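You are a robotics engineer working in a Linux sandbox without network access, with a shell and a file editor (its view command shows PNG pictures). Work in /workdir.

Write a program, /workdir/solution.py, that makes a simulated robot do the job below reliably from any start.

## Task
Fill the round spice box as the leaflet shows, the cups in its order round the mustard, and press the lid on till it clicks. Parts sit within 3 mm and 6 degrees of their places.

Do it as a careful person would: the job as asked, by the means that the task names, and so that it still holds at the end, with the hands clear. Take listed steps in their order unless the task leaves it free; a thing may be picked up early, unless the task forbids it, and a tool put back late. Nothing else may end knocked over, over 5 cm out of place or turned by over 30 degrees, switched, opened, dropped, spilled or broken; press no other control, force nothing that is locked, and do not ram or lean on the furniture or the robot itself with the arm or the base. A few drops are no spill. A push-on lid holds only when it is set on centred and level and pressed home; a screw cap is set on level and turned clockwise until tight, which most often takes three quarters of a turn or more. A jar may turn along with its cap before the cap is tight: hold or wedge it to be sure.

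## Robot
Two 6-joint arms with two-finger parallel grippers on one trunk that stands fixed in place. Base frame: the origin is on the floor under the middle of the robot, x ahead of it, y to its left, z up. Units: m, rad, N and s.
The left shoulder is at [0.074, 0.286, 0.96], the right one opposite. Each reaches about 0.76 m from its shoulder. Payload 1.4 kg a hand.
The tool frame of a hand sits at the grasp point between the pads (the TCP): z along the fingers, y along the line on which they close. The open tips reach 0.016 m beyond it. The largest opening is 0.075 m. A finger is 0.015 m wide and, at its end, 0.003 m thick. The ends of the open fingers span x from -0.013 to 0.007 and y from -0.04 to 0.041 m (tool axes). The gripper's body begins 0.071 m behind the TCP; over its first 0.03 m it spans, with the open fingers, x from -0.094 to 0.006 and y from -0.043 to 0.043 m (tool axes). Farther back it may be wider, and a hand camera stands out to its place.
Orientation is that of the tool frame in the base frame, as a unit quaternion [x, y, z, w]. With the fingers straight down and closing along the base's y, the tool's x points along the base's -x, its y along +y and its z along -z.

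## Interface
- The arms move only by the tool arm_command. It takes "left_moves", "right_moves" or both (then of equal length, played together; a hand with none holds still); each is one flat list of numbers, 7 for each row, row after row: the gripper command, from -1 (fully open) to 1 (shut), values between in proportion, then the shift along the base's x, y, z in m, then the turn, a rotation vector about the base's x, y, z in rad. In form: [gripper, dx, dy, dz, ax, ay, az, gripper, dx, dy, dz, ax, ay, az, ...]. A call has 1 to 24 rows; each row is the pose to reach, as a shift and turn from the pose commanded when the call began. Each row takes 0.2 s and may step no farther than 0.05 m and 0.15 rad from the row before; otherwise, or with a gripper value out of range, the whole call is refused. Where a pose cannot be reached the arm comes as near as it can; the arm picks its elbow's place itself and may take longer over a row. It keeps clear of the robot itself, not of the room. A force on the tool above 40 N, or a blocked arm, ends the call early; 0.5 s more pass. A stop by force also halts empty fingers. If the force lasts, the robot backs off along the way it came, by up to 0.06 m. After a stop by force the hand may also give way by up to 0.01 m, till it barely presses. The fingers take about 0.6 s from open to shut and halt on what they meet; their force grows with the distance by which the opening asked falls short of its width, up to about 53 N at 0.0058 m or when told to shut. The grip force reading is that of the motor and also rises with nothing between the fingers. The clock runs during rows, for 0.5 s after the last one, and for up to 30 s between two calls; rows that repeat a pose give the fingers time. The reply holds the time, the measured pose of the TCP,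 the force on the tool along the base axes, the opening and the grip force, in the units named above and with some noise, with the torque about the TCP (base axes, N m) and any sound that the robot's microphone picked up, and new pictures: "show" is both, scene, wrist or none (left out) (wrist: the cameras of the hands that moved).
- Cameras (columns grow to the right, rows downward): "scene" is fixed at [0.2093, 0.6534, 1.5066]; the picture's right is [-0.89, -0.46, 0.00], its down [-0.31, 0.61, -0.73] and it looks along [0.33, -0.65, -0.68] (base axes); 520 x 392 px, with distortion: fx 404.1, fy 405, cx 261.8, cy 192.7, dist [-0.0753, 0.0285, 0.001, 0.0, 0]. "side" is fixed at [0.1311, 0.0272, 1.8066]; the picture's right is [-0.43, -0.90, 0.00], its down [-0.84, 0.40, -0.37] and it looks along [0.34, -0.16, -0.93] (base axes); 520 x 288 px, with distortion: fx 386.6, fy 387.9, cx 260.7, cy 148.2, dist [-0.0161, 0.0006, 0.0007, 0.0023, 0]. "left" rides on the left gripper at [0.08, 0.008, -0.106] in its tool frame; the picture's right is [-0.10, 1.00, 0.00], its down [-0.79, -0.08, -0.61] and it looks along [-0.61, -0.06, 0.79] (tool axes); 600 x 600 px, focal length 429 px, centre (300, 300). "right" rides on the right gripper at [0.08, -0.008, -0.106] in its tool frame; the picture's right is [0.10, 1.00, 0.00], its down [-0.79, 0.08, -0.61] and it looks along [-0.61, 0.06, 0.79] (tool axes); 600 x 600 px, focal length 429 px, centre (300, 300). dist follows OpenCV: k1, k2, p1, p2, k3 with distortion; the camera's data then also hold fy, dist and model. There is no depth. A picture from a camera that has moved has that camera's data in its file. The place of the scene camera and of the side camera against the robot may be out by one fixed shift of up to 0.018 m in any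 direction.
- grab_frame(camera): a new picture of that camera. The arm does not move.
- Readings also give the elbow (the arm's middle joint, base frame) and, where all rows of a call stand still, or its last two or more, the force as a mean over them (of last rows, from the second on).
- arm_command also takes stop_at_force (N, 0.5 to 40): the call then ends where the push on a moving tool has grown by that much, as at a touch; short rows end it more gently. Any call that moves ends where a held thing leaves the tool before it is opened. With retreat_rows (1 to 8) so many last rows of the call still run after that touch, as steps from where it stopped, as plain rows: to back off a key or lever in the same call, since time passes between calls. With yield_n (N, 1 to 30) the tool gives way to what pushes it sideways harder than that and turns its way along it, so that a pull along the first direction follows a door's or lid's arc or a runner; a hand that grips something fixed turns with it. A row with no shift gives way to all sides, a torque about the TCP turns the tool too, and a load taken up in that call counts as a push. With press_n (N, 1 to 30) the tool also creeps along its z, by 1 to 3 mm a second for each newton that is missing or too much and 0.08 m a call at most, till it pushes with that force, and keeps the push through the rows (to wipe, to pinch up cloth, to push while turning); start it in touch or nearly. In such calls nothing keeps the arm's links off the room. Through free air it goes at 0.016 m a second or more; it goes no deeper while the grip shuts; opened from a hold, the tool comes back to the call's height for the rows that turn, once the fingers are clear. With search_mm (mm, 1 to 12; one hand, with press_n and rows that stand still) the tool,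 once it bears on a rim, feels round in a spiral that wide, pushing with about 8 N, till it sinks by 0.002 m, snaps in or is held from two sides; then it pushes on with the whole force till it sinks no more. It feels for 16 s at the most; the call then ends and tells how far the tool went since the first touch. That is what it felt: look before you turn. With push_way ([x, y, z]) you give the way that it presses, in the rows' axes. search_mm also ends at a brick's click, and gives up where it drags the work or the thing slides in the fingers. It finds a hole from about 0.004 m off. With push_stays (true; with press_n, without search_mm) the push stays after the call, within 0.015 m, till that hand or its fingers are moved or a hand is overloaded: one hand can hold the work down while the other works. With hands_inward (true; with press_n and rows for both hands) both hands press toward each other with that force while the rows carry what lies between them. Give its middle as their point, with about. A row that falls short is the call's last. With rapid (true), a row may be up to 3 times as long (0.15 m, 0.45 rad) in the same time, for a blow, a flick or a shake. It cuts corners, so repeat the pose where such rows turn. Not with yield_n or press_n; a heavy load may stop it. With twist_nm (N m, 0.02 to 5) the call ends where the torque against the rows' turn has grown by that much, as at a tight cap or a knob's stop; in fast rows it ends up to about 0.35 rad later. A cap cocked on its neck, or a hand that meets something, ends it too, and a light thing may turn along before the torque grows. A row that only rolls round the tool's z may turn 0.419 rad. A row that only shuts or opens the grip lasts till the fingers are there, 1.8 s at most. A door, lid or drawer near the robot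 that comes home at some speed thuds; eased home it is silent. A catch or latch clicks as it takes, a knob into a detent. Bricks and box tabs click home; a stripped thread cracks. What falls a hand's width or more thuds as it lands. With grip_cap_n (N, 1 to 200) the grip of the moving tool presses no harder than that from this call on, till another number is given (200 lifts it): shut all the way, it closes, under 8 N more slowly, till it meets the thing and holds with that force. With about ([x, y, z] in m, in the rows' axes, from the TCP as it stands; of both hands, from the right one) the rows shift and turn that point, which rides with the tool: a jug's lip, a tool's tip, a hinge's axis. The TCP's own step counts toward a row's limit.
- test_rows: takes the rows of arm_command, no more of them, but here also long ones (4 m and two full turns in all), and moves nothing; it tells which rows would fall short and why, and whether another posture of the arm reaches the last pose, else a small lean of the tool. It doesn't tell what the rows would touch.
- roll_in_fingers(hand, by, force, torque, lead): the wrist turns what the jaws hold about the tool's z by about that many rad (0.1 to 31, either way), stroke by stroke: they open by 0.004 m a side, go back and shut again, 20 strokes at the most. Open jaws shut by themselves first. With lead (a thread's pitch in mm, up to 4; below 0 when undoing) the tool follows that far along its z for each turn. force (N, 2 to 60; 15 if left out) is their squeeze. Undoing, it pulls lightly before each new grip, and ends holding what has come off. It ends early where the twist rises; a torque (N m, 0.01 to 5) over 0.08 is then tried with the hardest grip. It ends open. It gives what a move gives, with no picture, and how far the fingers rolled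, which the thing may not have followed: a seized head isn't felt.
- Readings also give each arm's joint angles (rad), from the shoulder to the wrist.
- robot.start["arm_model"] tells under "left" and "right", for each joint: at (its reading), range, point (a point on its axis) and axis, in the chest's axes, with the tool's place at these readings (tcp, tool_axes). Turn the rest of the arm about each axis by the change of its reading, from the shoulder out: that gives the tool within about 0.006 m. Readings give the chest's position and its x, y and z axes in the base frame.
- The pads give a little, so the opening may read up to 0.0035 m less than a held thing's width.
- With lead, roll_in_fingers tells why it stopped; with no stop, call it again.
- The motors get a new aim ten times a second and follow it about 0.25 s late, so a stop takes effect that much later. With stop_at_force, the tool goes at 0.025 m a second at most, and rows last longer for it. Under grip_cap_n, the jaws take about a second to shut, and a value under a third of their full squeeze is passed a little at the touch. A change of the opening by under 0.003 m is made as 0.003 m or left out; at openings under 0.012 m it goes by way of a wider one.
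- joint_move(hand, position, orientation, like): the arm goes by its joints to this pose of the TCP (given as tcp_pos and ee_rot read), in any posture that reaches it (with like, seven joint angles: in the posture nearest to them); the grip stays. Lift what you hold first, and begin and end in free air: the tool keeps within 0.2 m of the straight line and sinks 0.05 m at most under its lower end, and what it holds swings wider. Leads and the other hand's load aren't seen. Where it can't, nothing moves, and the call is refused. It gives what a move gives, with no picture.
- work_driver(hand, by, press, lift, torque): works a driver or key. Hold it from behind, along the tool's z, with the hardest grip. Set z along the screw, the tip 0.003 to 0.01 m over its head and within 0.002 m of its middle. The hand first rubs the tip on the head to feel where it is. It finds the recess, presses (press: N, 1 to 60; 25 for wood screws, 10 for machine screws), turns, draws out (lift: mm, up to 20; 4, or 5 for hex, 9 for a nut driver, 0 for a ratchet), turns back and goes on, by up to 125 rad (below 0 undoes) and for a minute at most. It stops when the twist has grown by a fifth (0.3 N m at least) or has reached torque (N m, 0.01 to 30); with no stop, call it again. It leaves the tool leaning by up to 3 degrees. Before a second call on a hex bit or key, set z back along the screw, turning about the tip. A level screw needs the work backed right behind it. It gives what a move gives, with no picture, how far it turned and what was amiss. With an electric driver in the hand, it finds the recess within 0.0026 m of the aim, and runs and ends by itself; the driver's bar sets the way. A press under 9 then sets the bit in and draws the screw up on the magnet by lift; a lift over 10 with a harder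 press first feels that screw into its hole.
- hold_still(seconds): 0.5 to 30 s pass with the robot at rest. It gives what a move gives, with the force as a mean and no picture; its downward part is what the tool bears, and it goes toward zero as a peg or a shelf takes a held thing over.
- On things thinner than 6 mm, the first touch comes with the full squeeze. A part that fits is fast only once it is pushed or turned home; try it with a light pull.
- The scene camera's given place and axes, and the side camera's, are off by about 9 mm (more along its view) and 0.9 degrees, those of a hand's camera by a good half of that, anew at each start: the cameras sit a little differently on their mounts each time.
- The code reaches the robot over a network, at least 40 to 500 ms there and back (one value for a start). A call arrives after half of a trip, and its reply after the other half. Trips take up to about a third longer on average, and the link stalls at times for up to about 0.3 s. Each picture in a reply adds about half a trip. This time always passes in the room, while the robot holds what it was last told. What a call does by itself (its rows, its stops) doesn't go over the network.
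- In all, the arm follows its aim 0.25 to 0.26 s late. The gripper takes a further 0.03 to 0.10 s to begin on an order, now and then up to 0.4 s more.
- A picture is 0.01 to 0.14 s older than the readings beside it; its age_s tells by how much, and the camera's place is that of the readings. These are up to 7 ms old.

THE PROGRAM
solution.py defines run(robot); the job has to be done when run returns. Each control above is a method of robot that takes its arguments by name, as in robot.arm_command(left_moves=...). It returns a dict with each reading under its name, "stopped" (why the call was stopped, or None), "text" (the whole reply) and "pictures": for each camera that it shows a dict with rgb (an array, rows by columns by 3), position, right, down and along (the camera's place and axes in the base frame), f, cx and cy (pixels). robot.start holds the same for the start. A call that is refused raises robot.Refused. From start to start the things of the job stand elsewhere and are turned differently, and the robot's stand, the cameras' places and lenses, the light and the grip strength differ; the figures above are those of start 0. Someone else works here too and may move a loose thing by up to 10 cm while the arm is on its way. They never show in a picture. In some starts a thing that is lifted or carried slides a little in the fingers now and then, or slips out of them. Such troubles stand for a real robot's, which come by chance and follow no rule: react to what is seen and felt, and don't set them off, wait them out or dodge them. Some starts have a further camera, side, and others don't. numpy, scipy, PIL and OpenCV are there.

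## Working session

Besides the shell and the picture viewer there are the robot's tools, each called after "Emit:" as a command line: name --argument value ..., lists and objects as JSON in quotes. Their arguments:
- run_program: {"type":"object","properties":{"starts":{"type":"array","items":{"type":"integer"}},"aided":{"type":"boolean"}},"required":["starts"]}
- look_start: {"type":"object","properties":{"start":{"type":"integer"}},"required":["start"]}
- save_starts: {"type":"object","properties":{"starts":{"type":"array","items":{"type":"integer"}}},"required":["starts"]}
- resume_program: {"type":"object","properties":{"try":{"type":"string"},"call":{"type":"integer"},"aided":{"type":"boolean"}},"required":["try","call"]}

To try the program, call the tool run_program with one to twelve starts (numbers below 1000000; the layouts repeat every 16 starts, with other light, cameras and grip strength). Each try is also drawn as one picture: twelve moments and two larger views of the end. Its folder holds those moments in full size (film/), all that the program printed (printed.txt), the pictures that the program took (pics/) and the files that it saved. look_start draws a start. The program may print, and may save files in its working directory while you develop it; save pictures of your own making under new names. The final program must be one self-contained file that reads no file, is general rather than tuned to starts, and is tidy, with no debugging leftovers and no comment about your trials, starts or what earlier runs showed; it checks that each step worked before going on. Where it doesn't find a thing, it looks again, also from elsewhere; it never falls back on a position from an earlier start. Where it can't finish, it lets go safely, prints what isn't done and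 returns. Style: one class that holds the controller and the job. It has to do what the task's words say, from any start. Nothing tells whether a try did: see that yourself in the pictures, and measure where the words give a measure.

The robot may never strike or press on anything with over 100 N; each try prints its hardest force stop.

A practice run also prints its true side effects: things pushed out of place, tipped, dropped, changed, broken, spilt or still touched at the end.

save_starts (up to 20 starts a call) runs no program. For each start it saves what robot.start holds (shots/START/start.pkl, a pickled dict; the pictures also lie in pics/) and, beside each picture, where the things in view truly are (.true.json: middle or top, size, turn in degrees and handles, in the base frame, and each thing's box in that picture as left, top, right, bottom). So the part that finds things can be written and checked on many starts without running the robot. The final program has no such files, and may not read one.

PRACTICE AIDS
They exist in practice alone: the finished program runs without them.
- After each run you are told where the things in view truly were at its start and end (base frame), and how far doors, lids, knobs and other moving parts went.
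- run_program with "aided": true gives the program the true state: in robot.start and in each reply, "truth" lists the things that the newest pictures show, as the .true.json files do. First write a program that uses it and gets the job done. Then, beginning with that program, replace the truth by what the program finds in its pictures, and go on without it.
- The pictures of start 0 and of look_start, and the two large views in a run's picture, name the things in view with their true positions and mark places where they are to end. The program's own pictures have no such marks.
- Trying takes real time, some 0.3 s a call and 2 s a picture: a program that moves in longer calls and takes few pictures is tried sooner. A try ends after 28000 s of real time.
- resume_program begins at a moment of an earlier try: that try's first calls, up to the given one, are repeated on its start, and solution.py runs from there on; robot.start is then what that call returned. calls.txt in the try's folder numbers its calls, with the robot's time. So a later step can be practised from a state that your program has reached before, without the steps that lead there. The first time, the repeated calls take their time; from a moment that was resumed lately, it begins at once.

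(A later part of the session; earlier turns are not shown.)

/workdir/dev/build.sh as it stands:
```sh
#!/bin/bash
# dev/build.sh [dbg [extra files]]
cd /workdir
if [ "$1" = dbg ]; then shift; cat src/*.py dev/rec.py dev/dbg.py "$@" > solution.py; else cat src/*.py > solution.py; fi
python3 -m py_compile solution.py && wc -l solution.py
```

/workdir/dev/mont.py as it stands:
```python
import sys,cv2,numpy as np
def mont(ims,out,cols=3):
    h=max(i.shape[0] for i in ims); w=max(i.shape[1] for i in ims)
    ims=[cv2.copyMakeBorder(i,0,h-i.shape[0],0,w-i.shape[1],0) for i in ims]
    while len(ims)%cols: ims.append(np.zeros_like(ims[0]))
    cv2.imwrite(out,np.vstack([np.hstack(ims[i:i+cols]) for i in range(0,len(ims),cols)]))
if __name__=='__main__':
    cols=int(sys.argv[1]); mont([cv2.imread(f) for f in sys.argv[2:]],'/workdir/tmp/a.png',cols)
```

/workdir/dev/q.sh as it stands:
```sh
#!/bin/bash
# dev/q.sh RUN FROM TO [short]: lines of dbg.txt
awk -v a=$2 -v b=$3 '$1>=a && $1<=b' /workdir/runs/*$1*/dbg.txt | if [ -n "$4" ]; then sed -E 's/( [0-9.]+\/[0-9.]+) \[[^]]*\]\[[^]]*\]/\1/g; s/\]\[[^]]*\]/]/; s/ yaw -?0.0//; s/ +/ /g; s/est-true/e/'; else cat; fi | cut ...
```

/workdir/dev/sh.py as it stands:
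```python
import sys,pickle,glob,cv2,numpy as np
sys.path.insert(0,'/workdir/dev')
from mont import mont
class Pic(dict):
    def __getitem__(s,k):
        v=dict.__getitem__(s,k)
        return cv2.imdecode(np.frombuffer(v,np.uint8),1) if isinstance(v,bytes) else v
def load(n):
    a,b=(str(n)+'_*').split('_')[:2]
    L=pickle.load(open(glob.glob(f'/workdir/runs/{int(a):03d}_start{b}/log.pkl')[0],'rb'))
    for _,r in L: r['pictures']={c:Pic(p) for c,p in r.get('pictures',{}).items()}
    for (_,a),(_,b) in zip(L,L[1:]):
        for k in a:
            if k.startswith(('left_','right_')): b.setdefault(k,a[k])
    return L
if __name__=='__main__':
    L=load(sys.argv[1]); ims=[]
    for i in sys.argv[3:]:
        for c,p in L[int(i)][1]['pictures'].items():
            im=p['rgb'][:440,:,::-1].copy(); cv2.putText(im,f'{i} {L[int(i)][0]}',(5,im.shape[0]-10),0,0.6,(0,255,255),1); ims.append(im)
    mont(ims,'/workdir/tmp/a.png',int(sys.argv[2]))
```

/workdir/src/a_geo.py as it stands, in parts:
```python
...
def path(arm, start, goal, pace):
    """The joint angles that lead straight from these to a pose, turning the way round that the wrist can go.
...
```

```bash
cd /workdir; sed -n '75,243p' src/a_geo.py; cat src/b3_cal.py
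```

```text
def shift(vector):
    """The pose that shifts by a vector."""
    pose = np.eye(4)
    pose[:3, 3] = vector
    return pose


def origin(pose):
    return pose[:3, 3].copy()


def placed(pose, point):
    """The pose with its origin moved to the point."""
    return shift(point - origin(pose)) @ pose


def levelled(pose):
    return placed(turn(Z * bearing(pose[:3, 0])), origin(pose))


def nudged(pose, change):
    """The pose shifted by change[:3] and turned about its origin by change[3:]."""
    return placed(turn(change[3:]) @ pose, origin(pose) + change[:3])


def difference(goal, pose):
    """The change that nudges the pose to the goal."""
    rotation = Rotation.from_matrix(goal[:3, :3] @ pose[:3, :3].T)
    return np.r_[origin(goal) - origin(pose), rotation.as_rotvec()]


def apply(pose, points):
    return np.asarray(points) @ pose[:3, :3].T + pose[:3, 3]


def unit(vectors):
    return vectors / (norm(vectors, axis=-1, keepdims=True) + 1e-12)


def bearing(vector):
    return np.arctan2(vector[1], vector[0])


def toward(angle):
    return np.stack([np.cos(angle), np.sin(angle), np.zeros_like(angle)], -1)


def wrapped(angle, period=2 * np.pi):
    return (angle + period / 2) % period - period / 2


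def hand_down(heading, tilt, lean=0.0):
    """Fingers down and camera behind; tilted toward the heading, then leant about it."""
    return turn(Z * heading) @ turn(X * lean) @ turn(Y * (np.pi - tilt))


def read_tool(reading, hand):
    """The tool's pose as the motors tell it."""
    return placed(turn(Rotation.from_quat(reading[hand + "_ee_rot"]).as_rotvec()), reading[hand + "_tcp_pos"])


def read_camera(picture):
    axes = np.array([picture["right"], picture["down"], picture["along"]]).T
    return placed(turn(Rotation.from_matrix(axes).as_rotvec()), picture["position"])


def read_arm(start, hand):
    """An arm's dimensions, from the robot's own model of it, and its state."""
    model, chest = start["arm_model"][hand], np.array(start["chest position"])
    points = np.array(model["point"])[JOINTS] + chest
    axes = unit(np.array(model["axis"])[JOINTS])
    tool = shift(np.array(model["tcp"]) + chest)
    tool[:3, :3] = Rotation.from_matrix(np.array(model["tool_axes"]).T).as_matrix()
    wrist = points[5] + axes[5] * ((points[4] - points[5]) @ axes[5])
    arm = SimpleNamespace(
        points=points, axes=axes, tool=tool, at=np.array(model["at"])[JOINTS],
        limits=np.array(model["range"])[JOINTS], wrist=apply(inv(tool), wrist),
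        shoulder=norm((points[1] - points[0])[:2]), upper=norm(points[2] - points[1]),
        fore=norm(points[3] - points[2]), link=norm(wrist - points[3]), sign=np.ones(6), zero=np.zeros(6),
        hand=hand, mount=inv(read_tool(start, hand)) @ read_camera(start["pictures"][hand]),
        stand=np.eye(4), offsets=np.zeros(6), gains=np.zeros(6), middle=np.zeros(6),
        command=read_tool(start, hand), sag=np.zeros(6), leading=False, opening=WIDE_OPEN, steel=np.zeros(3), load=None)
    angles = joints_for(arm, tool)[0]
    arm.sign = np.sign(joints_for(arm, tool_at(arm, arm.at + 0.02))[0] - angles)
    arm.zero = arm.at - arm.sign * angles
    return arm


def tool_at(arm, joints):
    """Forward kinematics."""
    pose = np.eye(4)
    for point, axis, angle in zip(arm.points, arm.axes, joints - arm.at):
        link = turn(axis * angle)
        link[:3, 3] = point - link[:3, :3] @ point
        pose = pose @ link
    return pose @ arm.tool


def joints_for(arm, pose):
    """Inverse kinematics, elbow up: the joint angles, and how much reach is to spare."""
    wrist = apply(pose, arm.wrist) - arm.points[0]
    swing = bearing(wrist)
    out, side, along = toward(swing), toward(swing + np.pi / 2), pose[:3, 2]
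    pitch = np.arctan2(along @ out, along[2]) % (2 * np.pi)
    ahead = wrist @ out - arm.shoulder - arm.link * np.sin(pitch)
    up = wrist[2] + arm.points[0, 2] - arm.points[1, 2] - arm.link * np.cos(pitch)
    span = np.hypot(ahead, up)
    elbow = np.arccos(np.clip((span ** 2 - arm.upper ** 2 - arm.fore ** 2) / (2 * arm.upper * arm.fore), -1, 1))
    shoulder = np.arctan2(ahead, up) - np.arctan2(arm.fore * np.sin(elbow), arm.upper + arm.fore * np.cos(elbow))
    roll = np.arctan2(side @ pose[:3, 0], side @ pose[:3, 1])
    angles = np.array([swing, shoulder, elbow, pitch - shoulder - elbow, np.arcsin(along @ side), roll])
    return arm.zero + arm.sign * angles, arm.upper + arm.fore - span


def true_tool(arm, joints):
    """Where the tool truly is when the joints read these angles."""
    return arm.stand @ tool_at(arm, joints + arm.offsets + arm.gains * (joints - arm.middle))


def readings_for(arm, pose):
    """The angles that the joints read when the tool truly is at this pose."""
    angles = joints_for(arm, inv(arm.stand) @ pose)[0]
    return (angles - arm.offsets + arm.gains * arm.middle) / (1 + arm.gains)


def leeway(arm, pose):
    """About how far the pose is from being out of the arm's reach."""
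    angles = readings_for(arm, pose)
    room = np.minimum(angles - arm.limits[:, 0], arm.limits[:, 1] - angles).min()
    return min(joints_for(arm, inv(arm.stand) @ pose)[1] - 0.008, 0.15 * (room - 0.04))


def first_in_reach(arm, poses, height=0.04):
    """The first of the poses that the arm reaches well, also this high above it; or else the last."""
    return next((pose for pose in poses if leeway(arm, shift(height * Z) @ pose) > 0.005), poses[-1])


def pulled_in(arm, pose):
    """The pose, tilted a little and then drawn toward the arm's foot, as far as it takes to reach it."""
    for step in range(150):
        inward = (arm.points[0] - origin(pose)) * (1, 1, 0)
        if leeway(arm, pose) >= 0 or norm(inward) < 0.25:
            break
        if step < 6:
            pose = nudged(pose, np.r_[0, 0, 0, 0.5 * DEG * np.cross(Z, unit(inward))])
        else:
            pose = shift(0.002 * unit(inward)) @ pose
    return pose


def path(arm, start, goal, pace):
    """The joint angles that lead straight from these to a pose, turning the way round that the wrist can go.

    Near its full stretch the arm keeps to the line only if the elbow goes slowly.
    """
    first, turns = true_tool(arm, start), (readings_for(arm, goal) - start) * arm.sign
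    spin = turns[0] - turns[5]
    spin += wrapped(bearing(goal[:3, 1]) - bearing(first[:3, 1]) - spin)
    change = difference(placed(turn(-spin * Z) @ goal, origin(goal)), first)
    count = int(max(norm(change[:3]) / pace, (abs(spin) + norm(change[3:])) / 0.115)) + 1
    steps = [start]
    for share in np.arange(1, count + 1) / count:
        pose = nudged(nudged(first, change * share), np.r_[0, 0, 0, spin * share * Z])
        ends = np.array([steps.pop(), readings_for(arm, pulled_in(arm, pose))])
        stretch = 1 / np.maximum(abs(ends - arm.zero)[:, 2], 0.25)
        step = difference(tool_at(arm, ends[1]), tool_at(arm, ends[0]))
        parts = max(np.ptp(stretch) / 0.09, norm(step[:3]) / 0.04, norm(step[3:]) / 0.12)
        steps.extend(np.linspace(*ends, int(parts) + 2))
    return steps[1:]


def solve_calibration(arm, sightings):
    """Set the arm's joint errors and camera mount so that all sightings of a cup agree, at one height.

    A sighting is a cup's name, the joint angles as read, and the cup's place in the camera's axes.
    Gives the place of each cup that was seen, and the typical disagreement that is left.
    """
    cups = np.array([CUPS.index(name) for name, _, _ in sightings])
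    postures, posture_of = np.unique([joints for _, joints, _ in sightings], axis=0, return_inverse=True)
    local = np.array([point for _, _, point in sightings])
    mount, arm.middle = arm.mount, postures.mean(0)
    doubt = np.r_[0.001, [2 * DEG] * 5, 0.01, 0.015, 0.015, 0.04, 0.015, 0.005, [0.7 * DEG] * 3]

    def places(figures):
        arm.offsets, arm.gains, arm.mount = figures[:6], figures[6:12], turn(figures[12:15]) @ mount
        cameras = np.array([true_tool(arm, joints) @ arm.mount for joints in postures])[posture_of.ravel()]
        rays = np.einsum("nij,nj->ni", cameras[:, :3, :3], local)
        return cameras[:, :3, 3] + rays, unit(rays)

    def errors(figures):
        points, rays = places(figures)
        apart = points - np.c_[figures[16:].reshape(-1, 2)[cups], np.full(len(cups), figures[15])]
        return np.c_[np.cross(apart, rays), np.sum(apart * rays, 1) / 5]

    first = places(np.zeros(15))[0]
    spots = [np.median(first[cups == cup, :2], 0) if cup in cups else (0, 0) for cup in range(len(CUPS))]
    figures = np.r_[np.zeros(15), np.median(first[:, 2]), np.ravel(spots)]
    for scale in (8, 2):
        figures = least_squares(lambda trial: np.r_[errors(trial).ravel() / 0.0005, trial[:15] / doubt],
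                                figures, loss="cauchy", f_scale=scale, x_scale=0.01, max_nfev=60).x
    spots = {CUPS[cup]: np.r_[figures[16:].reshape(-1, 2)[cup], figures[15]] for cup in cups}
    return spots, np.median(norm(errors(figures), axis=1))


def solve_mount(arm, views):
    """Set the camera's place on the hand from where these views show the wide open fingers."""
    views = [make_view(view.picture, arm.mount) for view in views]
    shape = fingers_shape(WIDE_OPEN)
    shifts = grid(0.024, 0.001, np.arange(-7, 8) * 0.003) @ arm.mount[:3, :3].T
    guess = shift(shifts[sum(match(view, shape, np.eye(4), shifts) for view in views[::2]).argmax()])
    astray = [origin(refine(view, shape, guess, guess, [0.003] * 3 + [0.0001] * 3).pose) for view in views]
    arm.mount = shift(-np.median(astray, 0)) @ arm.mount
```

```bash
cd /workdir; python3 - <<'E' 2>&1 | cut -c1-330
import sys; sys.path.insert(0,'/workdir/dev')
from sh import *
L=load('48_533')
for i in (492,493,494):
    r=L[i][1]; print(i, r['left_tcp_pos'], [l for l in r['text'].split('\n') if 'reach' in l or 'stop' in l])
a=L[493][0]; print(str(a)[:100])
E
dev/q.sh 048_start529 196 312 s | grep -E 'packed turm|NUDGE|cup|fingers' | cut -c1-90 | head -50
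```

```text
492 [0.442, -0.0213, 0.8281] []
493 [0.4249, -0.0065, 0.8659] []
494 [0.4293, -0.009, 0.8983] []
let_go/let_go/rise/move/<genexpr>/send
201 fingers 0.0507 0.0507 0.1
204 packed turmeric False [-1.5 -0.2 -0.0] 
204 NUDGE turmeric try 1 [0.7 1.3 -0.0]
208 cup [0.7 1.3 0.0] 0.92/0.86 
210 cup [0.7 1.3 -0.0] 0.95/0.78 
212 cup [0.7 1.3 0.0] 0.95/0.76 
214 cup [0.7 1.2 -0.0] 0.93/0.73 
216 fingers 0.0135 0.0141 0.1
217 fingers 0.006 0.0063 0.1
218 cup [0.7 1.2 -0.0] 0.91/0.71 
219 fingers 0.015591493486363288 0.0152 0.0
220 fingers 0.006 0.0067 0.0
221 cup [0.7 1.3 -0.0] 0.95/0.74 
222 fingers 0.017743882239349522 0.0178 0.0
223 fingers 0.006 0.007 0.1
224 cup [0.7 0.7 -0.0] 0.92/0.73 
225 fingers 0.019143792261569603 0.0192 0.0
226 fingers 0.006 0.0052 0.1
227 cup [0.7 0.2 -0.0] 0.93/0.69 
228 fingers 0.01991137234922852 0.02 0.0
229 fingers 0.006 0.0063 0.1
230 cup [0.7 0.2 -0.0] 0.94/0.72 
231 fingers 0.020701673145166716 0.0204 0.1
232 fingers 0.006 0.0063 0.1
233 cup [0.7 0.2 -0.0] 0.92/0.72 
234 fingers 0.021509252617657577 0.0215 0.0
235 fingers 0.006 0.007 0.0
236 cup [0.6 0.2 -0.0] 0.89/0.67 
237 fingers 0.02227866956270875 0.0222 0.0
238 fingers 0.006 0.0048 0.0
239 cup [0.3 -1.6 -0.0] 0.94/0.72 
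243 packed turmeric True [1.1 1.2 0.0] 
255 fingers 0 0.0466 16.5
274 fingers 0.0507 0.0507 0.0
277 packed turmeric True [1.0 1.2 0.0] 
291 fingers 0 0.047 16.6
308 fingers 0.0507 0.0507 0.1
311 packed turmeric False [1.0 1.4 0.0] 
311 NUDGE turmeric try 2 [0.5 -1.7 0.0]
```

View /workdir/runs/048_start529/film.png

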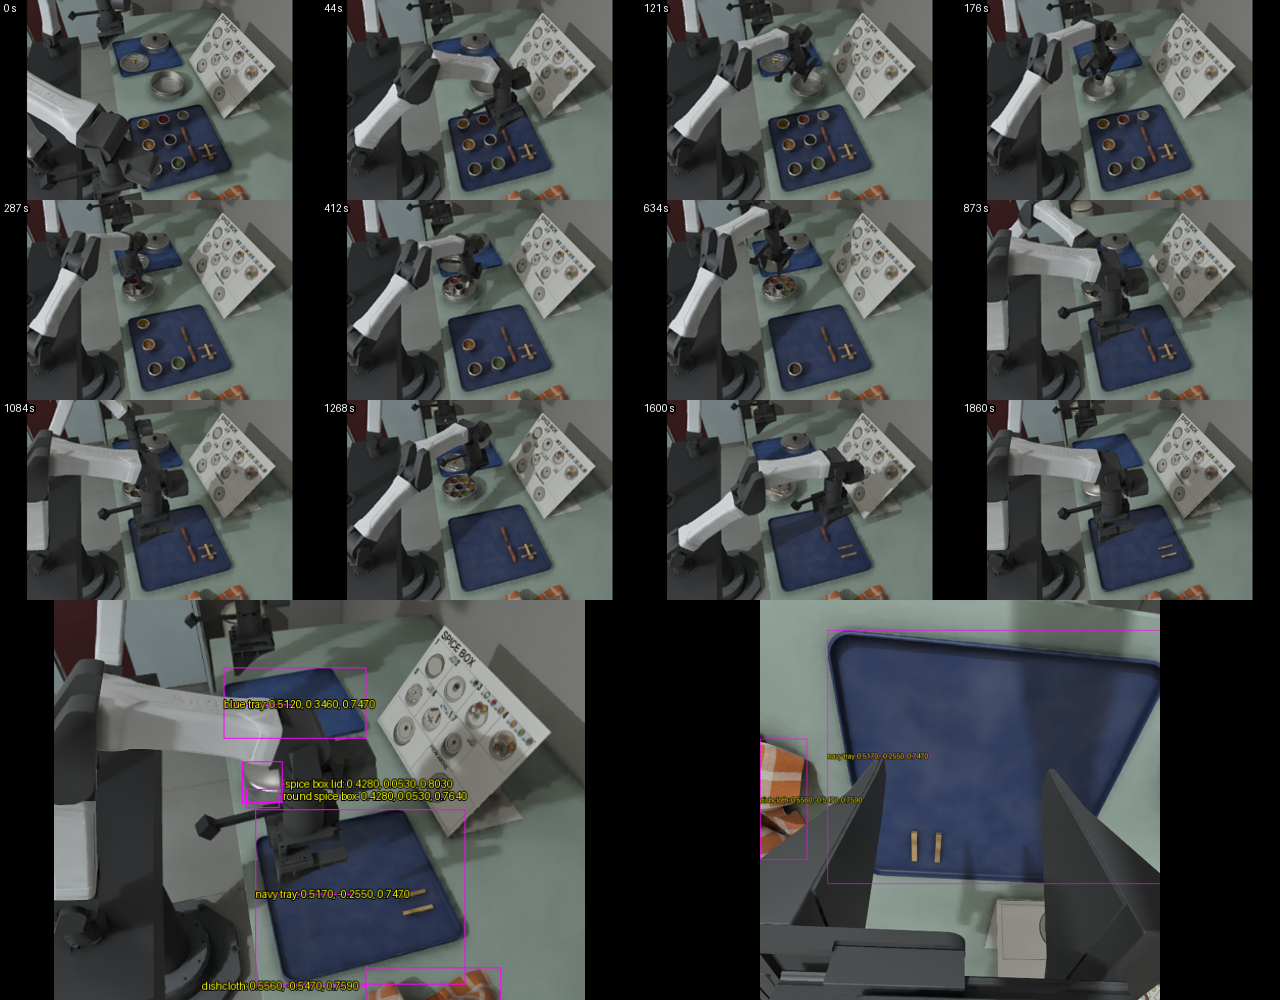

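```bash
cd /workdir; dev/build.sh; cp solution.py final_v1.py; awk 'length>120' solution.py | wc -l; grep -nE 'print\(|open\(|pickle|truth|dbg|TODO|import ' solution.py | cut -c1-150; python3 - <<'E'
import ast,re
s=open('/workdir/solution.py').read(); t=ast.parse(s)
names=[n.name for n in ast.walk(t) if isinstance(n,(ast.FunctionDef,ast.ClassDef))]+[x.id for n in t.body if isinstance(n,ast.Assign) for g in n.targets for x in ast.walk(g) if isinstance(x,ast.Name)]
print('unused:',[n for n in names if len(re.findall(r'\b'+n+r'\b',s))<2])
E
```

```text
1322 solution.py
0
7:from itertools import product
8:from types import SimpleNamespace
10:import cv2
11:import numpy as np
12:from numpy.linalg import inv, norm
13:from scipy.optimize import least_squares
14:from scipy.spatial.transform import Rotation
1315:            print(f"Stopped: {trouble}. Not done:", ", ".join(name for name in PLACES if not self.in_place(name)))
unused: ['__init__']
```

Emit:
run_program --starts '[540,541,542,543,544,545,546,547,548,549,550,551]'

```text
start 540: the program ran to its end; ended at 1297 s after 613 calls; force stops 0; side effects: none; picture: runs/049_start540/film.png
truly, at the start (base frame, m): round spice box middle [0.542, 0.007, 0.764], turned -59.0 degrees; mustard cup middle [0.492, -0.301, 0.762], turned -87.0 degrees; turmeric cup middle [0.401, -0.206, 0.762], turned -87.0 degrees; chilli powder cup middle [0.486, -0.201, 0.762], turned -87.0 degrees; urad dal cup middle [0.571, -0.196, 0.762], turned -87.0 degrees; cumin cup middle [0.413, -0.405, 0.762], turned -87.0 degrees; fennel cup middle [0.497, -0.401, 0.762], turned -87.0 degrees; chana dal cup middle [0.407, -0.306, 0.762], turned -87.0 degrees; inner plate middle [0.427, 0.249, 0.755], turned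 -93.0 degrees; cinnamon stick middle [0.56, -0.272, 0.751], turned -87.0 degrees; cinnamon stick middle [0.565, -0.362, 0.751], turned -87.0 degrees; little spice spoon middle [0.626, -0.368, 0.754], turned -87.0 degrees; spice box lid middle [0.589, 0.371, 0.773], turned -93.0 degrees; blue tray middle [0.511, 0.312, 0.747], turned -93.0 degrees; dishcloth middle [0.556, -0.597, 0.759], its own corners [[0.514, -0.574, 0.741], [0.511, -0.653, 0.747], [0.653, -0.644, 0.742], [0.7, -0.522, 0.741]], 27% lying open; navy tray middle [0.517, -0.299, 0.747], turned -87.0 degrees
truly, at the end (base frame, m): round spice box middle [0.436, 0.001, 0.764], turned -61.0 degrees; mustard cup middle [0.436, 0.001, 0.762], turned -46.0 degrees; turmeric cup middle [0.469, 0.04, 0.762], turned -67.0 degrees; chilli powder cup middle [0.419, 0.05, 0.762], turned -7.0 degrees; urad dal cup middle [0.387, 0.011, 0.762], turned -107.0 degrees; cumin cup middle [0.403, -0.036, 0.762], turned -22.0 degrees; fennel cup middle [0.453, -0.045, 0.762], turned 23.0 degrees; chana dal cup middle [0.486, -0.007, 0.762], turned -111.0 degrees; inner plate middle [0.435, 0.002, 0.792], turned -41.0 degrees; cinnamon stick middle [0.421, 0.041, 0.792], turned -161.0 degrees; cinnamon stick middle [0.476, -0.005, 0.792], turned 80.0 degrees; little spice spoon middle [0.409, -0.03, 0.789], turned -41.0 degrees; spice box lid middle [0.436, 0.001, 0.803], turned -144.0 degrees; blue tray middle [0.511, 0.312, 0.747], turned -93.0 degrees; navy tray middle [0.517, -0.299, 0.747], turned -87.0 degrees; dishcloth middle [0.556, -0.597, 0.759], its own corners [[0.514, -0.574, 0.741], [0.511, -0.653, 0.747], [0.653, -0.644, 0.742], [0.7, -0.522, 0.741]], 27% lying open

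start 541: the program ran to its end; ended at 1434 s after 609 calls; force stops 0; side effects: none; picture: runs/049_start541/film.png
truly, at the start (base frame, m): round spice box middle [0.529, 0.054, 0.764], turned -72.0 degrees; mustard cup middle [0.494, -0.243, 0.762], turned -87.0 degrees; turmeric cup middle [0.405, -0.147, 0.762], turned -87.0 degrees; chilli powder cup middle [0.49, -0.143, 0.762], turned -87.0 degrees; urad dal cup middle [0.575, -0.14, 0.762], turned -87.0 degrees; cumin cup middle [0.414, -0.347, 0.762], turned -87.0 degrees; fennel cup middle [0.499, -0.343, 0.762], turned -87.0 degrees; chana dal cup middle [0.409, -0.247, 0.762], turned -87.0 degrees; inner plate middle [0.443, 0.289, 0.755], turned -89.0 degrees; cinnamon stick middle [0.563, -0.215, 0.751], turned -87.0 degrees; cinnamon stick middle [0.567, -0.305, 0.751], turned -87.0 degrees; little spice spoon middle [0.628, -0.312, 0.754], turned -87.0 degrees; spice box lid middle [0.594, 0.425, 0.773], turned -89.0 degrees; dishcloth middle [0.556, -0.547, 0.759], its own corners [[0.514, -0.524, 0.741], [0.511, -0.603, 0.747], [0.653, -0.594, 0.742], [0.7, -0.472, 0.741]], 27% lying open; blue tray middle [0.521, 0.359, 0.747], turned -89.0 degrees; navy tray middle [0.519, -0.242, 0.747], turned -87.0 degrees
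truly, at the end (base frame, m): round spice box middle [0.436, 0.049, 0.764], turned -71.0 degrees; mustard cup middle [0.435, 0.05, 0.762], turned -48.0 degrees; turmeric cup middle [0.466, 0.089, 0.762], turned -81.0 degrees; chilli powder cup middle [0.417, 0.096, 0.762], turned -11.0 degrees; urad dal cup middle [0.386, 0.055, 0.762], turned -107.0 degrees; cumin cup middle [0.405, 0.009, 0.762], turned -28.0 degrees; fennel cup middle [0.455, 0.003, 0.762], turned 11.0 degrees; chana dal cup middle [0.486, 0.042, 0.762], turned -125.0 degrees; inner plate middle [0.437, 0.049, 0.792], turned -39.0 degrees; cinnamon stick middle [0.421, 0.088, 0.792], turned -158.0 degrees; cinnamon stick middle [0.479, 0.044, 0.792], turned 81.0 degrees; little spice spoon middle [0.412, 0.017, 0.789], turned -39.0 degrees; spice box lid middle [0.436, 0.049, 0.803], turned -135.0 degrees; blue tray middle [0.521, 0.359, 0.747], turned -89.0 degrees; navy tray middle [0.519, -0.242, 0.747], turned -87.0 degrees; dishcloth middle [0.556, -0.547, 0.759], its own corners [[0.514, -0.524, 0.741], [0.511, -0.603, 0.747], [0.653, -0.594, 0.742], [0.7, -0.472, 0.741]], 27% lying open

start 542: the program ran to its end; ended at 1614 s after 671 calls; force stops 0; side effects: none; picture: runs/049_start542/film.png
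truly, at the start (base frame, m): round spice box middle [0.522, 0.093, 0.764], turned -90.0 degrees; mustard cup middle [0.495, -0.18, 0.762], turned -90.0 degrees; turmeric cup middle [0.41, -0.08, 0.762], turned -90.0 degrees; chilli powder cup middle [0.495, -0.08, 0.762], turned -90.0 degrees; urad dal cup middle [0.58, -0.08, 0.762], turned -90.0 degrees; cumin cup middle [0.41, -0.28, 0.762], turned -90.0 degrees; fennel cup middle [0.495, -0.28, 0.762], turned -90.0 degrees; chana dal cup middle [0.41, -0.18, 0.762], turned -90.0 degrees; inner plate middle [0.422, 0.311, 0.755], turned -92.0 degrees; cinnamon stick middle [0.565, -0.155, 0.751], turned -90.0 degrees; cinnamon stick middle [0.565, -0.245, 0.751], turned -90.0 degrees; little spice spoon middle [0.625, -0.255, 0.754], turned -90.0 degrees; spice box lid middle [0.581, 0.437, 0.773], turned -92.0 degrees; blue tray middle [0.505, 0.376, 0.747], turned -92.0 degrees; dishcloth middle [0.556, -0.497, 0.759], its own corners [[0.514, -0.474, 0.741], [0.511, -0.553, 0.747], [0.653, -0.544, 0.742], [0.7, -0.422, 0.741]], 27% lying open; navy tray middle [0.52, -0.18, 0.747], turned -90.0 degrees
truly, at the end (base frame, m): round spice box middle [0.449, 0.084, 0.764], turned -91.0 degrees; mustard cup middle [0.45, 0.084, 0.762], turned -54.0 degrees; turmeric cup middle [0.475, 0.129, 0.762], turned -67.0 degrees; chilli powder cup middle [0.424, 0.127, 0.762], turned -23.0 degrees; urad dal cup middle [0.399, 0.084, 0.762], turned -115.0 degrees; cumin cup middle [0.423, 0.04, 0.762], turned -42.0 degrees; fennel cup middle [0.475, 0.04, 0.762], turned 16.0 degrees; chana dal cup middle [0.5, 0.084, 0.762], turned -119.0 degrees; inner plate middle [0.449, 0.084, 0.792], turned -30.0 degrees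; cinnamon stick middle [0.429, 0.121, 0.792], turned -150.0 degrees; cinnamon stick middle [0.492, 0.086, 0.792], turned -89.0 degrees; little spice spoon middle [0.428, 0.048, 0.789], turned -32.0 degrees; spice box lid middle [0.449, 0.084, 0.803], turned -140.0 degrees; blue tray middle [0.505, 0.376, 0.747], turned -92.0 degrees; navy tray middle [0.52, -0.18, 0.747], turned -90.0 degrees; dishcloth middle [0.556, -0.497, 0.759], its own corners [[0.514, -0.474, 0.741], [0.511, -0.553, 0.747], [0.653, -0.544, 0.742], [0.7, -0.422, 0.741]], 27% lying open

start 543: the program ran to its end; ended at 1208 s after 555 calls; force stops 0; side effects: none; picture: runs/049_start543/film.png
truly, at the start (base frame, m): round spice box middle [0.55, 0.007, 0.764], turned -91.0 degrees; mustard cup middle [0.489, -0.269, 0.762], turned -92.0 degrees; turmeric cup middle [0.408, -0.166, 0.762], turned -92.0 degrees; chilli powder cup middle [0.493, -0.17, 0.762], turned -92.0 degrees; urad dal cup middle [0.578, -0.173, 0.762], turned -92.0 degrees; cumin cup middle [0.4, -0.366, 0.762], turned -92.0 degrees; fennel cup middle [0.485, -0.369, 0.762], turned -92.0 degrees; chana dal cup middle [0.404, -0.266, 0.762], turned -92.0 degrees; inner plate middle [0.429, 0.25, 0.755], turned -95.0 degrees; cinnamon stick middle [0.56, -0.247, 0.751], turned -92.0 degrees; cinnamon stick middle [0.557, -0.337, 0.751], turned -92.0 degrees; little spice spoon middle [0.616, -0.349, 0.754], turned -92.0 degrees; spice box lid middle [0.593, 0.369, 0.773], turned -95.0 degrees; blue tray middle [0.514, 0.312, 0.747], turned -95.0 degrees; dishcloth middle [0.556, -0.597, 0.759], its own corners [[0.514, -0.574, 0.741], [0.511, -0.653, 0.747], [0.653, -0.644, 0.742],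 [0.7, -0.522, 0.741]], 27% lying open
truly, at the end (base frame, m): round spice box middle [0.42, 0.011, 0.764], turned -92.0 degrees; mustard cup middle [0.42, 0.012, 0.762], turned -58.0 degrees; turmeric cup middle [0.453, 0.049, 0.762], turned -74.0 degrees; chilli powder cup middle [0.403, 0.059, 0.762], turned 6.0 degrees; urad dal cup middle [0.37, 0.022, 0.762], turned -104.0 degrees; cumin cup middle [0.387, -0.025, 0.762], turned -28.0 degrees; fennel cup middle [0.437, -0.037, 0.762], turned 19.0 degrees; chana dal cup middle [0.469, 0.002, 0.762], turned 54.0 degrees; inner plate middle [0.42, 0.012, 0.792], turned -42.0 degrees; cinnamon stick middle [0.407, 0.051, 0.792], turned -161.0 degrees; cinnamon stick middle [0.462, 0.003, 0.792], turned 78.0 degrees; little spice spoon middle [0.393, -0.02, 0.789], turned -43.0 degrees; spice box lid middle [0.42, 0.011, 0.803], turned -146.0 degrees; blue tray middle [0.514, 0.312, 0.747], turned -95.0 degrees; navy tray middle [0.514, -0.27, 0.747], turned -92.0 degrees; dishcloth middle [0.556, -0.597, 0.759], its own corners [[0.514, -0.574, 0.741], [0.511, -0.653, 0.747], [0.653, -0.644, 0.742], [0.7, -0.522, 0.741]], 27% lying open

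start 544: the program ran to its end; ended at 1321 s after 535 calls; force stops 0; side effects: none; picture: runs/049_start544/film.png
truly, at the start (base frame, m): round spice box middle [0.57, -0.033, 0.764], turned -90.0 degrees; mustard cup middle [0.492, -0.33, 0.762], turned -91.0 degrees; turmeric cup middle [0.408, -0.229, 0.762], turned -91.0 degrees; chilli powder cup middle [0.493, -0.23, 0.762], turned -91.0 degrees; urad dal cup middle [0.578, -0.231, 0.762], turned -91.0 degrees; cumin cup middle [0.406, -0.429, 0.762], turned -91.0 degrees; fennel cup middle [0.491, -0.43, 0.762], turned -91.0 degrees; chana dal cup middle [0.407, -0.329, 0.762], turned -91.0 degrees; inner plate middle [0.441, 0.182, 0.755], turned -88.0 degrees; cinnamon stick middle [0.563, -0.306, 0.751], turned -91.0 degrees; cinnamon stick middle [0.562, -0.396, 0.751], turned -91.0 degrees; little spice spoon middle [0.622, -0.407, 0.754], turned -91.0 degrees; spice box lid middle [0.589, 0.321, 0.773], turned -88.0 degrees; blue tray middle [0.518, 0.254, 0.747], turned -88.0 degrees; navy tray middle [0.517, -0.33, 0.747], turned -91.0 degrees; dishcloth middle [0.556, -0.647, 0.759], its own corners [[0.514, -0.624, 0.741], [0.511, -0.703, 0.747], [0.653, -0.694, 0.742], [0.7, -0.572, 0.741]], 27% lying open
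truly, at the end (base frame, m): round spice box middle [0.426, -0.035, 0.764], turned -92.0 degrees; mustard cup middle [0.425, -0.034, 0.762], turned -46.0 degrees; turmeric cup middle [0.46, 0.002, 0.762], turned -66.0 degrees; chilli powder cup middle [0.411, 0.012, 0.762], turned -7.0 degrees; urad dal cup middle [0.378, -0.023, 0.762], turned -106.0 degrees; cumin cup middle [0.392, -0.072, 0.762], turned -27.0 degrees; fennel cup middle [0.441, -0.083, 0.762], turned 16.0 degrees; chana dal cup middle [0.476, -0.046, 0.762], turned -112.0 degrees; inner plate middle [0.427, -0.034, 0.792], turned -46.0 degrees; cinnamon stick middle [0.415, 0.006, 0.792], turned -165.0 degrees; cinnamon stick middle [0.466, -0.045, 0.792], turned 74.0 degrees; little spice spoon middle [0.397, -0.064, 0.789], turned -45.0 degrees; spice box lid middle [0.426, -0.035, 0.803], turned -130.0 degrees; blue tray middle [0.518, 0.254, 0.747], turned -88.0 degrees; navy tray middle [0.517, -0.33, 0.747], turned -91.0 degrees; dishcloth middle [0.556, -0.647, 0.759], its own corners [[0.514, -0.624, 0.741], [0.511, -0.703, 0.747], [0.653, -0.694, 0.742], [0.7, -0.572, 0.741]], 27% lying open

start 545: the program ran to its end; ended at 1133 s after 518 calls; force stops 0; side effects: none; picture: runs/049_start545/film.png
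truly, at the start (base frame, m): round spice box middle [0.559, 0.05, 0.764], turned -75.0 degrees; mustard cup middle [0.492, -0.255, 0.762], turned -89.0 degrees; turmeric cup middle [0.405, -0.157, 0.762], turned -89.0 degrees; chilli powder cup middle [0.49, -0.155, 0.762], turned -89.0 degrees; urad dal cup middle [0.575, -0.154, 0.762], turned -89.0 degrees; cumin cup middle [0.409, -0.357, 0.762], turned -89.0 degrees; fennel cup middle [0.494, -0.355, 0.762], turned -89.0 degrees; chana dal cup middle [0.407, -0.257, 0.762], turned -89.0 degrees; inner plate middle [0.436, 0.273, 0.755], turned -86.0 degrees; cinnamon stick middle [0.562, -0.229, 0.751], turned -89.0 degrees; cinnamon stick middle [0.563, -0.319, 0.751], turned -89.0 degrees; little spice spoon middle [0.624, -0.328, 0.754], turned -89.0 degrees; spice box lid middle [0.582, 0.415, 0.773], turned -86.0 degrees; dishcloth middle [0.556, -0.546, 0.759], its own corners [[0.515, -0.524, 0.741], [0.511, -0.603, 0.747], [0.653, -0.594, 0.742], [0.7, -0.471, 0.741]], 27% lying open; navy tray middle [0.517, -0.255, 0.747], turned -89.0 degrees; blue tray middle [0.512, 0.346, 0.747], turned -86.0 degrees
truly, at the end (base frame, m): round spice box middle [0.433, 0.045, 0.764], turned -76.0 degrees; mustard cup middle [0.433, 0.046, 0.762], turned -52.0 degrees; turmeric cup middle [0.463, 0.084, 0.762], turned -74.0 degrees; chilli powder cup middle [0.414, 0.092, 0.762], turned -7.0 degrees; urad dal cup middle [0.383, 0.052, 0.762], turned -104.0 degrees; cumin cup middle [0.402, 0.006, 0.762], turned -22.0 degrees; fennel cup middle [0.452, -0.002, 0.762], turned 16.0 degrees; chana dal cup middle [0.483, 0.038, 0.762], turned -112.0 degrees; inner plate middle [0.433, 0.046, 0.792], turned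 -40.0 degrees; cinnamon stick middle [0.419, 0.085, 0.792], turned -160.0 degrees; cinnamon stick middle [0.475, 0.04, 0.792], turned 81.0 degrees; little spice spoon middle [0.407, 0.013, 0.789], turned -39.0 degrees; spice box lid middle [0.433, 0.045, 0.803], turned -134.0 degrees; blue tray middle [0.512, 0.346, 0.747], turned -86.0 degrees; navy tray middle [0.517, -0.255, 0.747], turned -89.0 degrees; dishcloth middle [0.556, -0.546, 0.759], its own corners [[0.515, -0.524, 0.741], [0.511, -0.603, 0.747], [0.653, -0.594, 0.742], [0.7, -0.471, 0.741]], 27% lying open

start 546: the program ran to its end; ended at 1190 s after 565 calls; force stops 0; side effects: none; picture: runs/049_start546/film.png
truly, at the start (base frame, m): round spice box middle [0.55, 0.004, 0.764], turned -74.0 degrees; mustard cup middle [0.495, -0.28, 0.762], turned -90.0 degrees; turmeric cup middle [0.41, -0.18, 0.762], turned -90.0 degrees; chilli powder cup middle [0.495, -0.18, 0.762], turned -90.0 degrees; urad dal cup middle [0.58, -0.18, 0.762], turned -90.0 degrees; cumin cup middle [0.41, -0.38, 0.762], turned -90.0 degrees; fennel cup middle [0.495, -0.38, 0.762], turned -90.0 degrees; chana dal cup middle [0.41, -0.28, 0.762], turned -90.0 degrees; inner plate middle [0.436, 0.258, 0.755], turned -93.0 degrees; cinnamon stick middle [0.565, -0.255, 0.751], turned -90.0 degrees; cinnamon stick middle [0.565, -0.345, 0.751], turned -90.0 degrees; little spice spoon middle [0.625, -0.355, 0.754], turned -90.0 degrees; spice box lid middle [0.595, 0.383, 0.773], turned -93.0 degrees; navy tray middle [0.52, -0.28, 0.747], turned -90.0 degrees; blue tray middle [0.519, 0.322, 0.747], turned -93.0 degrees
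truly, at the end (base frame, m): round spice box middle [0.419, 0.009, 0.764], turned -75.0 degrees; mustard cup middle [0.42, 0.009, 0.762], turned -58.0 degrees; turmeric cup middle [0.453, 0.045, 0.762], turned -81.0 degrees; chilli powder cup middle [0.405, 0.057, 0.762], turned -13.0 degrees; urad dal cup middle [0.371, 0.02, 0.762], turned -111.0 degrees; cumin cup middle [0.385, -0.029, 0.762], turned -35.0 degrees; fennel cup middle [0.434, -0.039, 0.762], turned 13.0 degrees; chana dal cup middle [0.468, -0.003, 0.762], turned 55.0 degrees; inner plate middle [0.419, 0.008, 0.792], turned -44.0 degrees; cinnamon stick middle [0.407, 0.049, 0.792], turned -164.0 degrees; cinnamon stick middle [0.46, -0.002, 0.792], turned 75.0 degrees; little spice spoon middle [0.39, -0.021, 0.789], turned -44.0 degrees; spice box lid middle [0.419, 0.009, 0.803], turned -149.0 degrees; blue tray middle [0.519, 0.322, 0.747], turned -93.0 degrees; navy tray middle [0.52, -0.28, 0.747], turned -90.0 degrees; dishcloth middle [0.556, -0.597, 0.759], its own corners [[0.514, -0.574, 0.741], [0.511, -0.653, 0.747], [0.653, -0.644, 0.742], [0.7, -0.522, 0.741]], 27% lying open

start 547: the program ran to its end; ended at 1535 s after 726 calls; force stops 0; side effects: none; picture: runs/049_start547/film.png
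truly, at the start (base frame, m): round spice box middle [0.523, 0.056, 0.764], turned -91.0 degrees; mustard cup middle [0.495, -0.23, 0.762], turned -90.0 degrees; turmeric cup middle [0.41, -0.13, 0.762], turned -90.0 degrees; chilli powder cup middle [0.495, -0.13, 0.762], turned -90.0 degrees; urad dal cup middle [0.58, -0.13, 0.762], turned -90.0 degrees; cumin cup middle [0.41, -0.33, 0.762], turned -90.0 degrees; fennel cup middle [0.495, -0.33, 0.762], turned -90.0 degrees; chana dal cup middle [0.41, -0.23, 0.762], turned -90.0 degrees; inner plate middle [0.421, 0.287, 0.755], turned -92.0 degrees; cinnamon stick middle [0.565, -0.205, 0.751], turned -90.0 degrees; cinnamon stick middle [0.565, -0.295, 0.751], turned -90.0 degrees; little spice spoon middle [0.625, -0.305, 0.754], turned -90.0 degrees; spice box lid middle [0.579, 0.414, 0.773], turned -92.0 degrees; dishcloth middle [0.556, -0.547, 0.759], its own corners [[0.514, -0.524, 0.741], [0.511, -0.603, 0.747], [0.653, -0.594, 0.742], [0.7, -0.472, 0.741]], 27% lying open; blue tray middle [0.503, 0.352, 0.747], turned -92.0 degrees; navy tray middle [0.52, -0.23, 0.747], turned -90.0 degrees
truly, at the end (base frame, m): round spice box middle [0.439, 0.045, 0.764], turned -89.0 degrees; mustard cup middle [0.439, 0.044, 0.762], turned -49.0 degrees; turmeric cup middle [0.467, 0.086, 0.762], turned -66.0 degrees; chilli powder cup middle [0.417, 0.089, 0.762], turned -11.0 degrees; urad dal cup middle [0.388, 0.048, 0.762], turned -115.0 degrees; cumin cup middle [0.41, 0.004, 0.762], turned -11.0 degrees; fennel cup middle [0.461, 0.0, 0.762], turned 18.0 degrees; chana dal cup middle [0.489, 0.041, 0.762], turned -116.0 degrees; inner plate middle [0.438, 0.045, 0.792], turned -34.0 degrees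; cinnamon stick middle [0.419, 0.083, 0.792], turned -154.0 degrees; cinnamon stick middle [0.481, 0.043, 0.792], turned 86.0 degrees; little spice spoon middle [0.415, 0.011, 0.789], turned -36.0 degrees; spice box lid middle [0.439, 0.045, 0.803], turned -136.0 degrees; blue tray middle [0.503, 0.352, 0.747], turned -92.0 degrees; navy tray middle [0.52, -0.23, 0.747], turned -90.0 degrees; dishcloth middle [0.556, -0.547, 0.758], its own corners [[0.514, -0.524, 0.741], [0.509, -0.603, 0.747], [0.656, -0.593, 0.742], [0.7, -0.472, 0.741]], 27% lying open

start 548: the program ran to its end; ended at 1046 s after 481 calls; force stops 0; side effects: none; picture: runs/049_start548/film.png
truly, at the start (base frame, m): round spice box middle [0.537, -0.008, 0.764], turned -78.0 degrees; mustard cup middle [0.493, -0.29, 0.762], turned -88.0 degrees; turmeric cup middle [0.405, -0.193, 0.762], turned -88.0 degrees; chilli powder cup middle [0.489, -0.19, 0.762], turned -88.0 degrees; urad dal cup middle [0.574, -0.188, 0.762], turned -88.0 degrees; cumin cup middle [0.411, -0.393, 0.762], turned -88.0 degrees; fennel cup middle [0.496, -0.39, 0.762], turned -88.0 degrees; chana dal cup middle [0.408, -0.293, 0.762], turned -88.0 degrees; inner plate middle [0.431, 0.205, 0.755], turned -89.0 degrees; cinnamon stick middle [0.562, -0.263, 0.751], turned -88.0 degrees; cinnamon stick middle [0.565, -0.353, 0.751], turned -88.0 degrees; little spice spoon middle [0.625, -0.361, 0.754], turned -88.0 degrees; spice box lid middle [0.582, 0.34, 0.773], turned -89.0 degrees; dishcloth middle [0.556, -0.597, 0.759], its own corners [[0.514, -0.574, 0.741], [0.511, -0.653, 0.747], [0.653, -0.644, 0.742], [0.7, -0.522, 0.741]], 27% lying open; navy tray middle [0.518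, -0.29, 0.747], turned -88.0 degrees; blue tray middle [0.51, 0.275, 0.747], turned -89.0 degrees
truly, at the end (base frame, m): round spice box middle [0.416, -0.002, 0.764], turned -78.0 degrees; mustard cup middle [0.415, -0.003, 0.762], turned -48.0 degrees; turmeric cup middle [0.45, 0.035, 0.762], turned -70.0 degrees; chilli powder cup middle [0.399, 0.046, 0.762], turned -11.0 degrees; urad dal cup middle [0.367, 0.008, 0.762], turned -101.0 degrees; fennel cup middle [0.432, -0.05, 0.762], turned 20.0 degrees; chana dal cup middle [0.465, -0.013, 0.762], turned -115.0 degrees; inner plate middle [0.416, -0.003, 0.792], turned -43.0 degrees; cinnamon stick middle [0.403, 0.037, 0.792], turned -162.0 degrees; cinnamon stick middle [0.457, -0.013, 0.792], turned 77.0 degrees; little spice spoon middle [0.388, -0.034, 0.789], turned -43.0 degrees; spice box lid middle [0.416, -0.002, 0.803], turned -131.0 degrees; blue tray middle [0.51, 0.275, 0.747], turned -89.0 degrees; navy tray middle [0.518, -0.29, 0.747], turned -88.0 degrees; dishcloth middle [0.556, -0.597, 0.759], its own corners [[0.514, -0.574, 0.741], [0.511, -0.653, 0.747], [0.653, -0.644, 0.742], [0.7, -0.522, 0.741]], 27% lying open

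start 549: the program ran to its end; ended at 1421 s after 629 calls; force stops 0; side effects: none; picture: runs/049_start549/film.png
truly, at the start (base frame, m): round spice box middle [0.562, -0.017, 0.764], turned -90.0 degrees; mustard cup middle [0.495, -0.28, 0.762], turned -90.0 degrees; turmeric cup middle [0.41, -0.18, 0.762], turned -90.0 degrees; chilli powder cup middle [0.495, -0.18, 0.762], turned -90.0 degrees; urad dal cup middle [0.58, -0.18, 0.762], turned -90.0 degrees; cumin cup middle [0.41, -0.38, 0.762], turned -90.0 degrees; fennel cup middle [0.495, -0.38, 0.762], turned -90.0 degrees; chana dal cup middle [0.41, -0.28, 0.762], turned -90.0 degrees; inner plate middle [0.425, 0.275, 0.755], turned -95.0 degrees; cinnamon stick middle [0.565, -0.255, 0.751], turned -90.0 degrees; cinnamon stick middle [0.565, -0.345, 0.751], turned -90.0 degrees; little spice spoon middle [0.625, -0.355, 0.754], turned -90.0 degrees; spice box lid middle [0.59, 0.392, 0.773], turned -95.0 degrees; dishcloth middle [0.556, -0.597, 0.759], its own corners [[0.514, -0.574, 0.741], [0.511, -0.653, 0.747], [0.653, -0.644, 0.742], [0.7, -0.522, 0.741]], 27% lying open; navy tray middle [0.52, -0.28, 0.747], turned -90.0 degrees
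truly, at the end (base frame, m): round spice box middle [0.435, -0.016, 0.764], turned -94.0 degrees; mustard cup middle [0.436, -0.017, 0.762], turned -58.0 degrees; turmeric cup middle [0.47, 0.02, 0.762], turned -83.0 degrees; chilli powder cup middle [0.422, 0.033, 0.762], turned -15.0 degrees; urad dal cup middle [0.387, -0.003, 0.762], turned -111.0 degrees; cumin cup middle [0.4, -0.053, 0.762], turned -31.0 degrees; fennel cup middle [0.451, -0.065, 0.762], turned 9.0 degrees; chana dal cup middle [0.485, -0.028, 0.762], turned -127.0 degrees; inner plate middle [0.436, -0.017, 0.792], turned -44.0 degrees; cinnamon stick middle [0.425, 0.023, 0.792], turned -164.0 degrees; cinnamon stick middle [0.477, -0.027, 0.792], turned 77.0 degrees; little spice spoon middle [0.407, -0.048, 0.789], turned -44.0 degrees; spice box lid middle [0.435, -0.016, 0.803], turned -140.0 degrees; blue tray middle [0.511, 0.335, 0.747], turned -95.0 degrees; navy tray middle [0.52, -0.28, 0.747], turned -90.0 degrees; dishcloth middle [0.556, -0.597, 0.759], its own corners [[0.514, -0.574, 0.741], [0.511, -0.653, 0.747], [0.653, -0.644, 0.742], [0.7, -0.522, 0.741]], 27% lying open

start 550: the program ran to its end; ended at 1133 s after 495 calls; force stops 0; side effects: none; picture: runs/049_start550/film.png
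truly, at the start (base frame, m): round spice box middle [0.547, -0.012, 0.764], turned -77.0 degrees; mustard cup middle [0.495, -0.317, 0.762], turned -89.0 degrees; turmeric cup middle [0.408, -0.219, 0.762], turned -89.0 degrees; chilli powder cup middle [0.493, -0.217, 0.762], turned -89.0 degrees; urad dal cup middle [0.578, -0.216, 0.762], turned -89.0 degrees; cumin cup middle [0.412, -0.419, 0.762], turned -89.0 degrees; fennel cup middle [0.497, -0.417, 0.762], turned -89.0 degrees; chana dal cup middle [0.41, -0.319, 0.762], turned -89.0 degrees; inner plate middle [0.438, 0.225, 0.755], turned -87.0 degrees; cinnamon stick middle [0.564, -0.291, 0.751], turned -89.0 degrees; cinnamon stick middle [0.566, -0.381, 0.751], turned -89.0 degrees; little spice spoon middle [0.626, -0.39, 0.754], turned -89.0 degrees; spice box lid middle [0.584, 0.366, 0.773], turned -87.0 degrees; dishcloth middle [0.556, -0.597, 0.759], its own corners [[0.514, -0.574, 0.741], [0.511, -0.653, 0.747], [0.653, -0.644, 0.742], [0.7, -0.522, 0.741]], 27% lying open; navy tray middle [0.52, -0.317, 0.747], turned -89.0 degrees; blue tray middle [0.514, 0.297, 0.747], turned -87.0 degrees
truly, at the end (base frame, m): round spice box middle [0.433, -0.017, 0.764], turned -78.0 degrees; mustard cup middle [0.434, -0.017, 0.762], turned -49.0 degrees; turmeric cup middle [0.467, 0.021, 0.762], turned -72.0 degrees; chilli powder cup middle [0.417, 0.031, 0.762], turned -4.0 degrees; urad dal cup middle [0.384, -0.007, 0.762], turned -102.0 degrees; cumin cup middle [0.399, -0.054, 0.762], turned -18.0 degrees; fennel cup middle [0.448, -0.065, 0.762], turned 19.0 degrees; chana dal cup middle [0.482, -0.027, 0.762], turned -108.0 degrees; inner plate middle [0.434, -0.017, 0.792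], turned -43.0 degrees; cinnamon stick middle [0.42, 0.023, 0.792], turned 17.0 degrees; cinnamon stick middle [0.474, -0.026, 0.792], turned 78.0 degrees; little spice spoon middle [0.406, -0.048, 0.789], turned -43.0 degrees; spice box lid middle [0.433, -0.017, 0.803], turned -138.0 degrees; blue tray middle [0.514, 0.297, 0.747], turned -87.0 degrees; navy tray middle [0.52, -0.317, 0.747], turned -89.0 degrees; dishcloth middle [0.556, -0.597, 0.759], its own corners [[0.514, -0.574, 0.741], [0.511, -0.653, 0.747], [0.653, -0.644, 0.742], [0.7, -0.522, 0.741]], 27% lying open

start 551: the program ran to its end; ended at 1257 s after 558 calls; force stops 0; side effects: none; picture: runs/049_start551/film.png
truly, at the start (base frame, m): round spice box middle [0.564, -0.049, 0.764], turned -68.0 degrees; mustard cup middle [0.491, -0.35, 0.762], turned -87.0 degrees; turmeric cup middle [0.401, -0.255, 0.762], turned -87.0 degrees; chilli powder cup middle [0.485, -0.25, 0.762], turned -87.0 degrees; urad dal cup middle [0.57, -0.246, 0.762], turned -87.0 degrees; cumin cup middle [0.412, -0.455, 0.762], turned -87.0 degrees; fennel cup middle [0.497, -0.45, 0.762], turned -87.0 degrees; chana dal cup middle [0.406, -0.355, 0.762], turned -87.0 degrees; inner plate middle [0.43, 0.204, 0.755], turned -92.0 degrees; cinnamon stick middle [0.56, -0.321, 0.751], turned -87.0 degrees; cinnamon stick middle [0.565, -0.411, 0.751], turned -87.0 degrees; little spice spoon middle [0.625, -0.418, 0.754], turned -87.0 degrees; spice box lid middle [0.587, 0.331, 0.773], turned -92.0 degrees; blue tray middle [0.512, 0.27, 0.747], turned -92.0 degrees; navy tray middle [0.516, -0.349, 0.747], turned -87.0 degrees; dishcloth middle [0.556, -0.647, 0.759], its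 own corners [[0.514, -0.624, 0.741], [0.511, -0.703, 0.747], [0.653, -0.694, 0.742], [0.7, -0.572, 0.741]], 27% lying open
truly, at the end (base frame, m): round spice box middle [0.426, -0.046, 0.764], turned -69.0 degrees; mustard cup middle [0.424, -0.045, 0.762], turned -43.0 degrees; turmeric cup middle [0.46, -0.011, 0.762], turned -66.0 degrees; chilli powder cup middle [0.414, 0.004, 0.762], turned -11.0 degrees; urad dal cup middle [0.378, -0.03, 0.762], turned -101.0 degrees; cumin cup middle [0.387, -0.079, 0.762], turned -23.0 degrees; fennel cup middle [0.434, -0.094, 0.762], turned 15.0 degrees; chana dal cup middle [0.472, -0.061, 0.762], turned 71.0 degrees; inner plate middle [0.426, -0.046, 0.792], turned -51.0 degrees; cinnamon stick middle [0.419, -0.004, 0.792], turned 9.0 degrees; cinnamon stick middle [0.466, -0.06, 0.792], turned -110.0 degrees; little spice spoon middle [0.393, -0.073, 0.789], turned -51.0 degrees; spice box lid middle [0.426, -0.046, 0.803], turned -136.0 degrees; blue tray middle [0.512, 0.27, 0.747], turned -92.0 degrees; navy tray middle [0.516, -0.349, 0.747], turned -87.0 degrees; dishcloth middle [0.556, -0.647, 0.759], its own corners [[0.514, -0.624, 0.741], [0.511, -0.703, 0.747], [0.653, -0.694, 0.742], [0.7, -0.572, 0.741]], 27% lying open
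```

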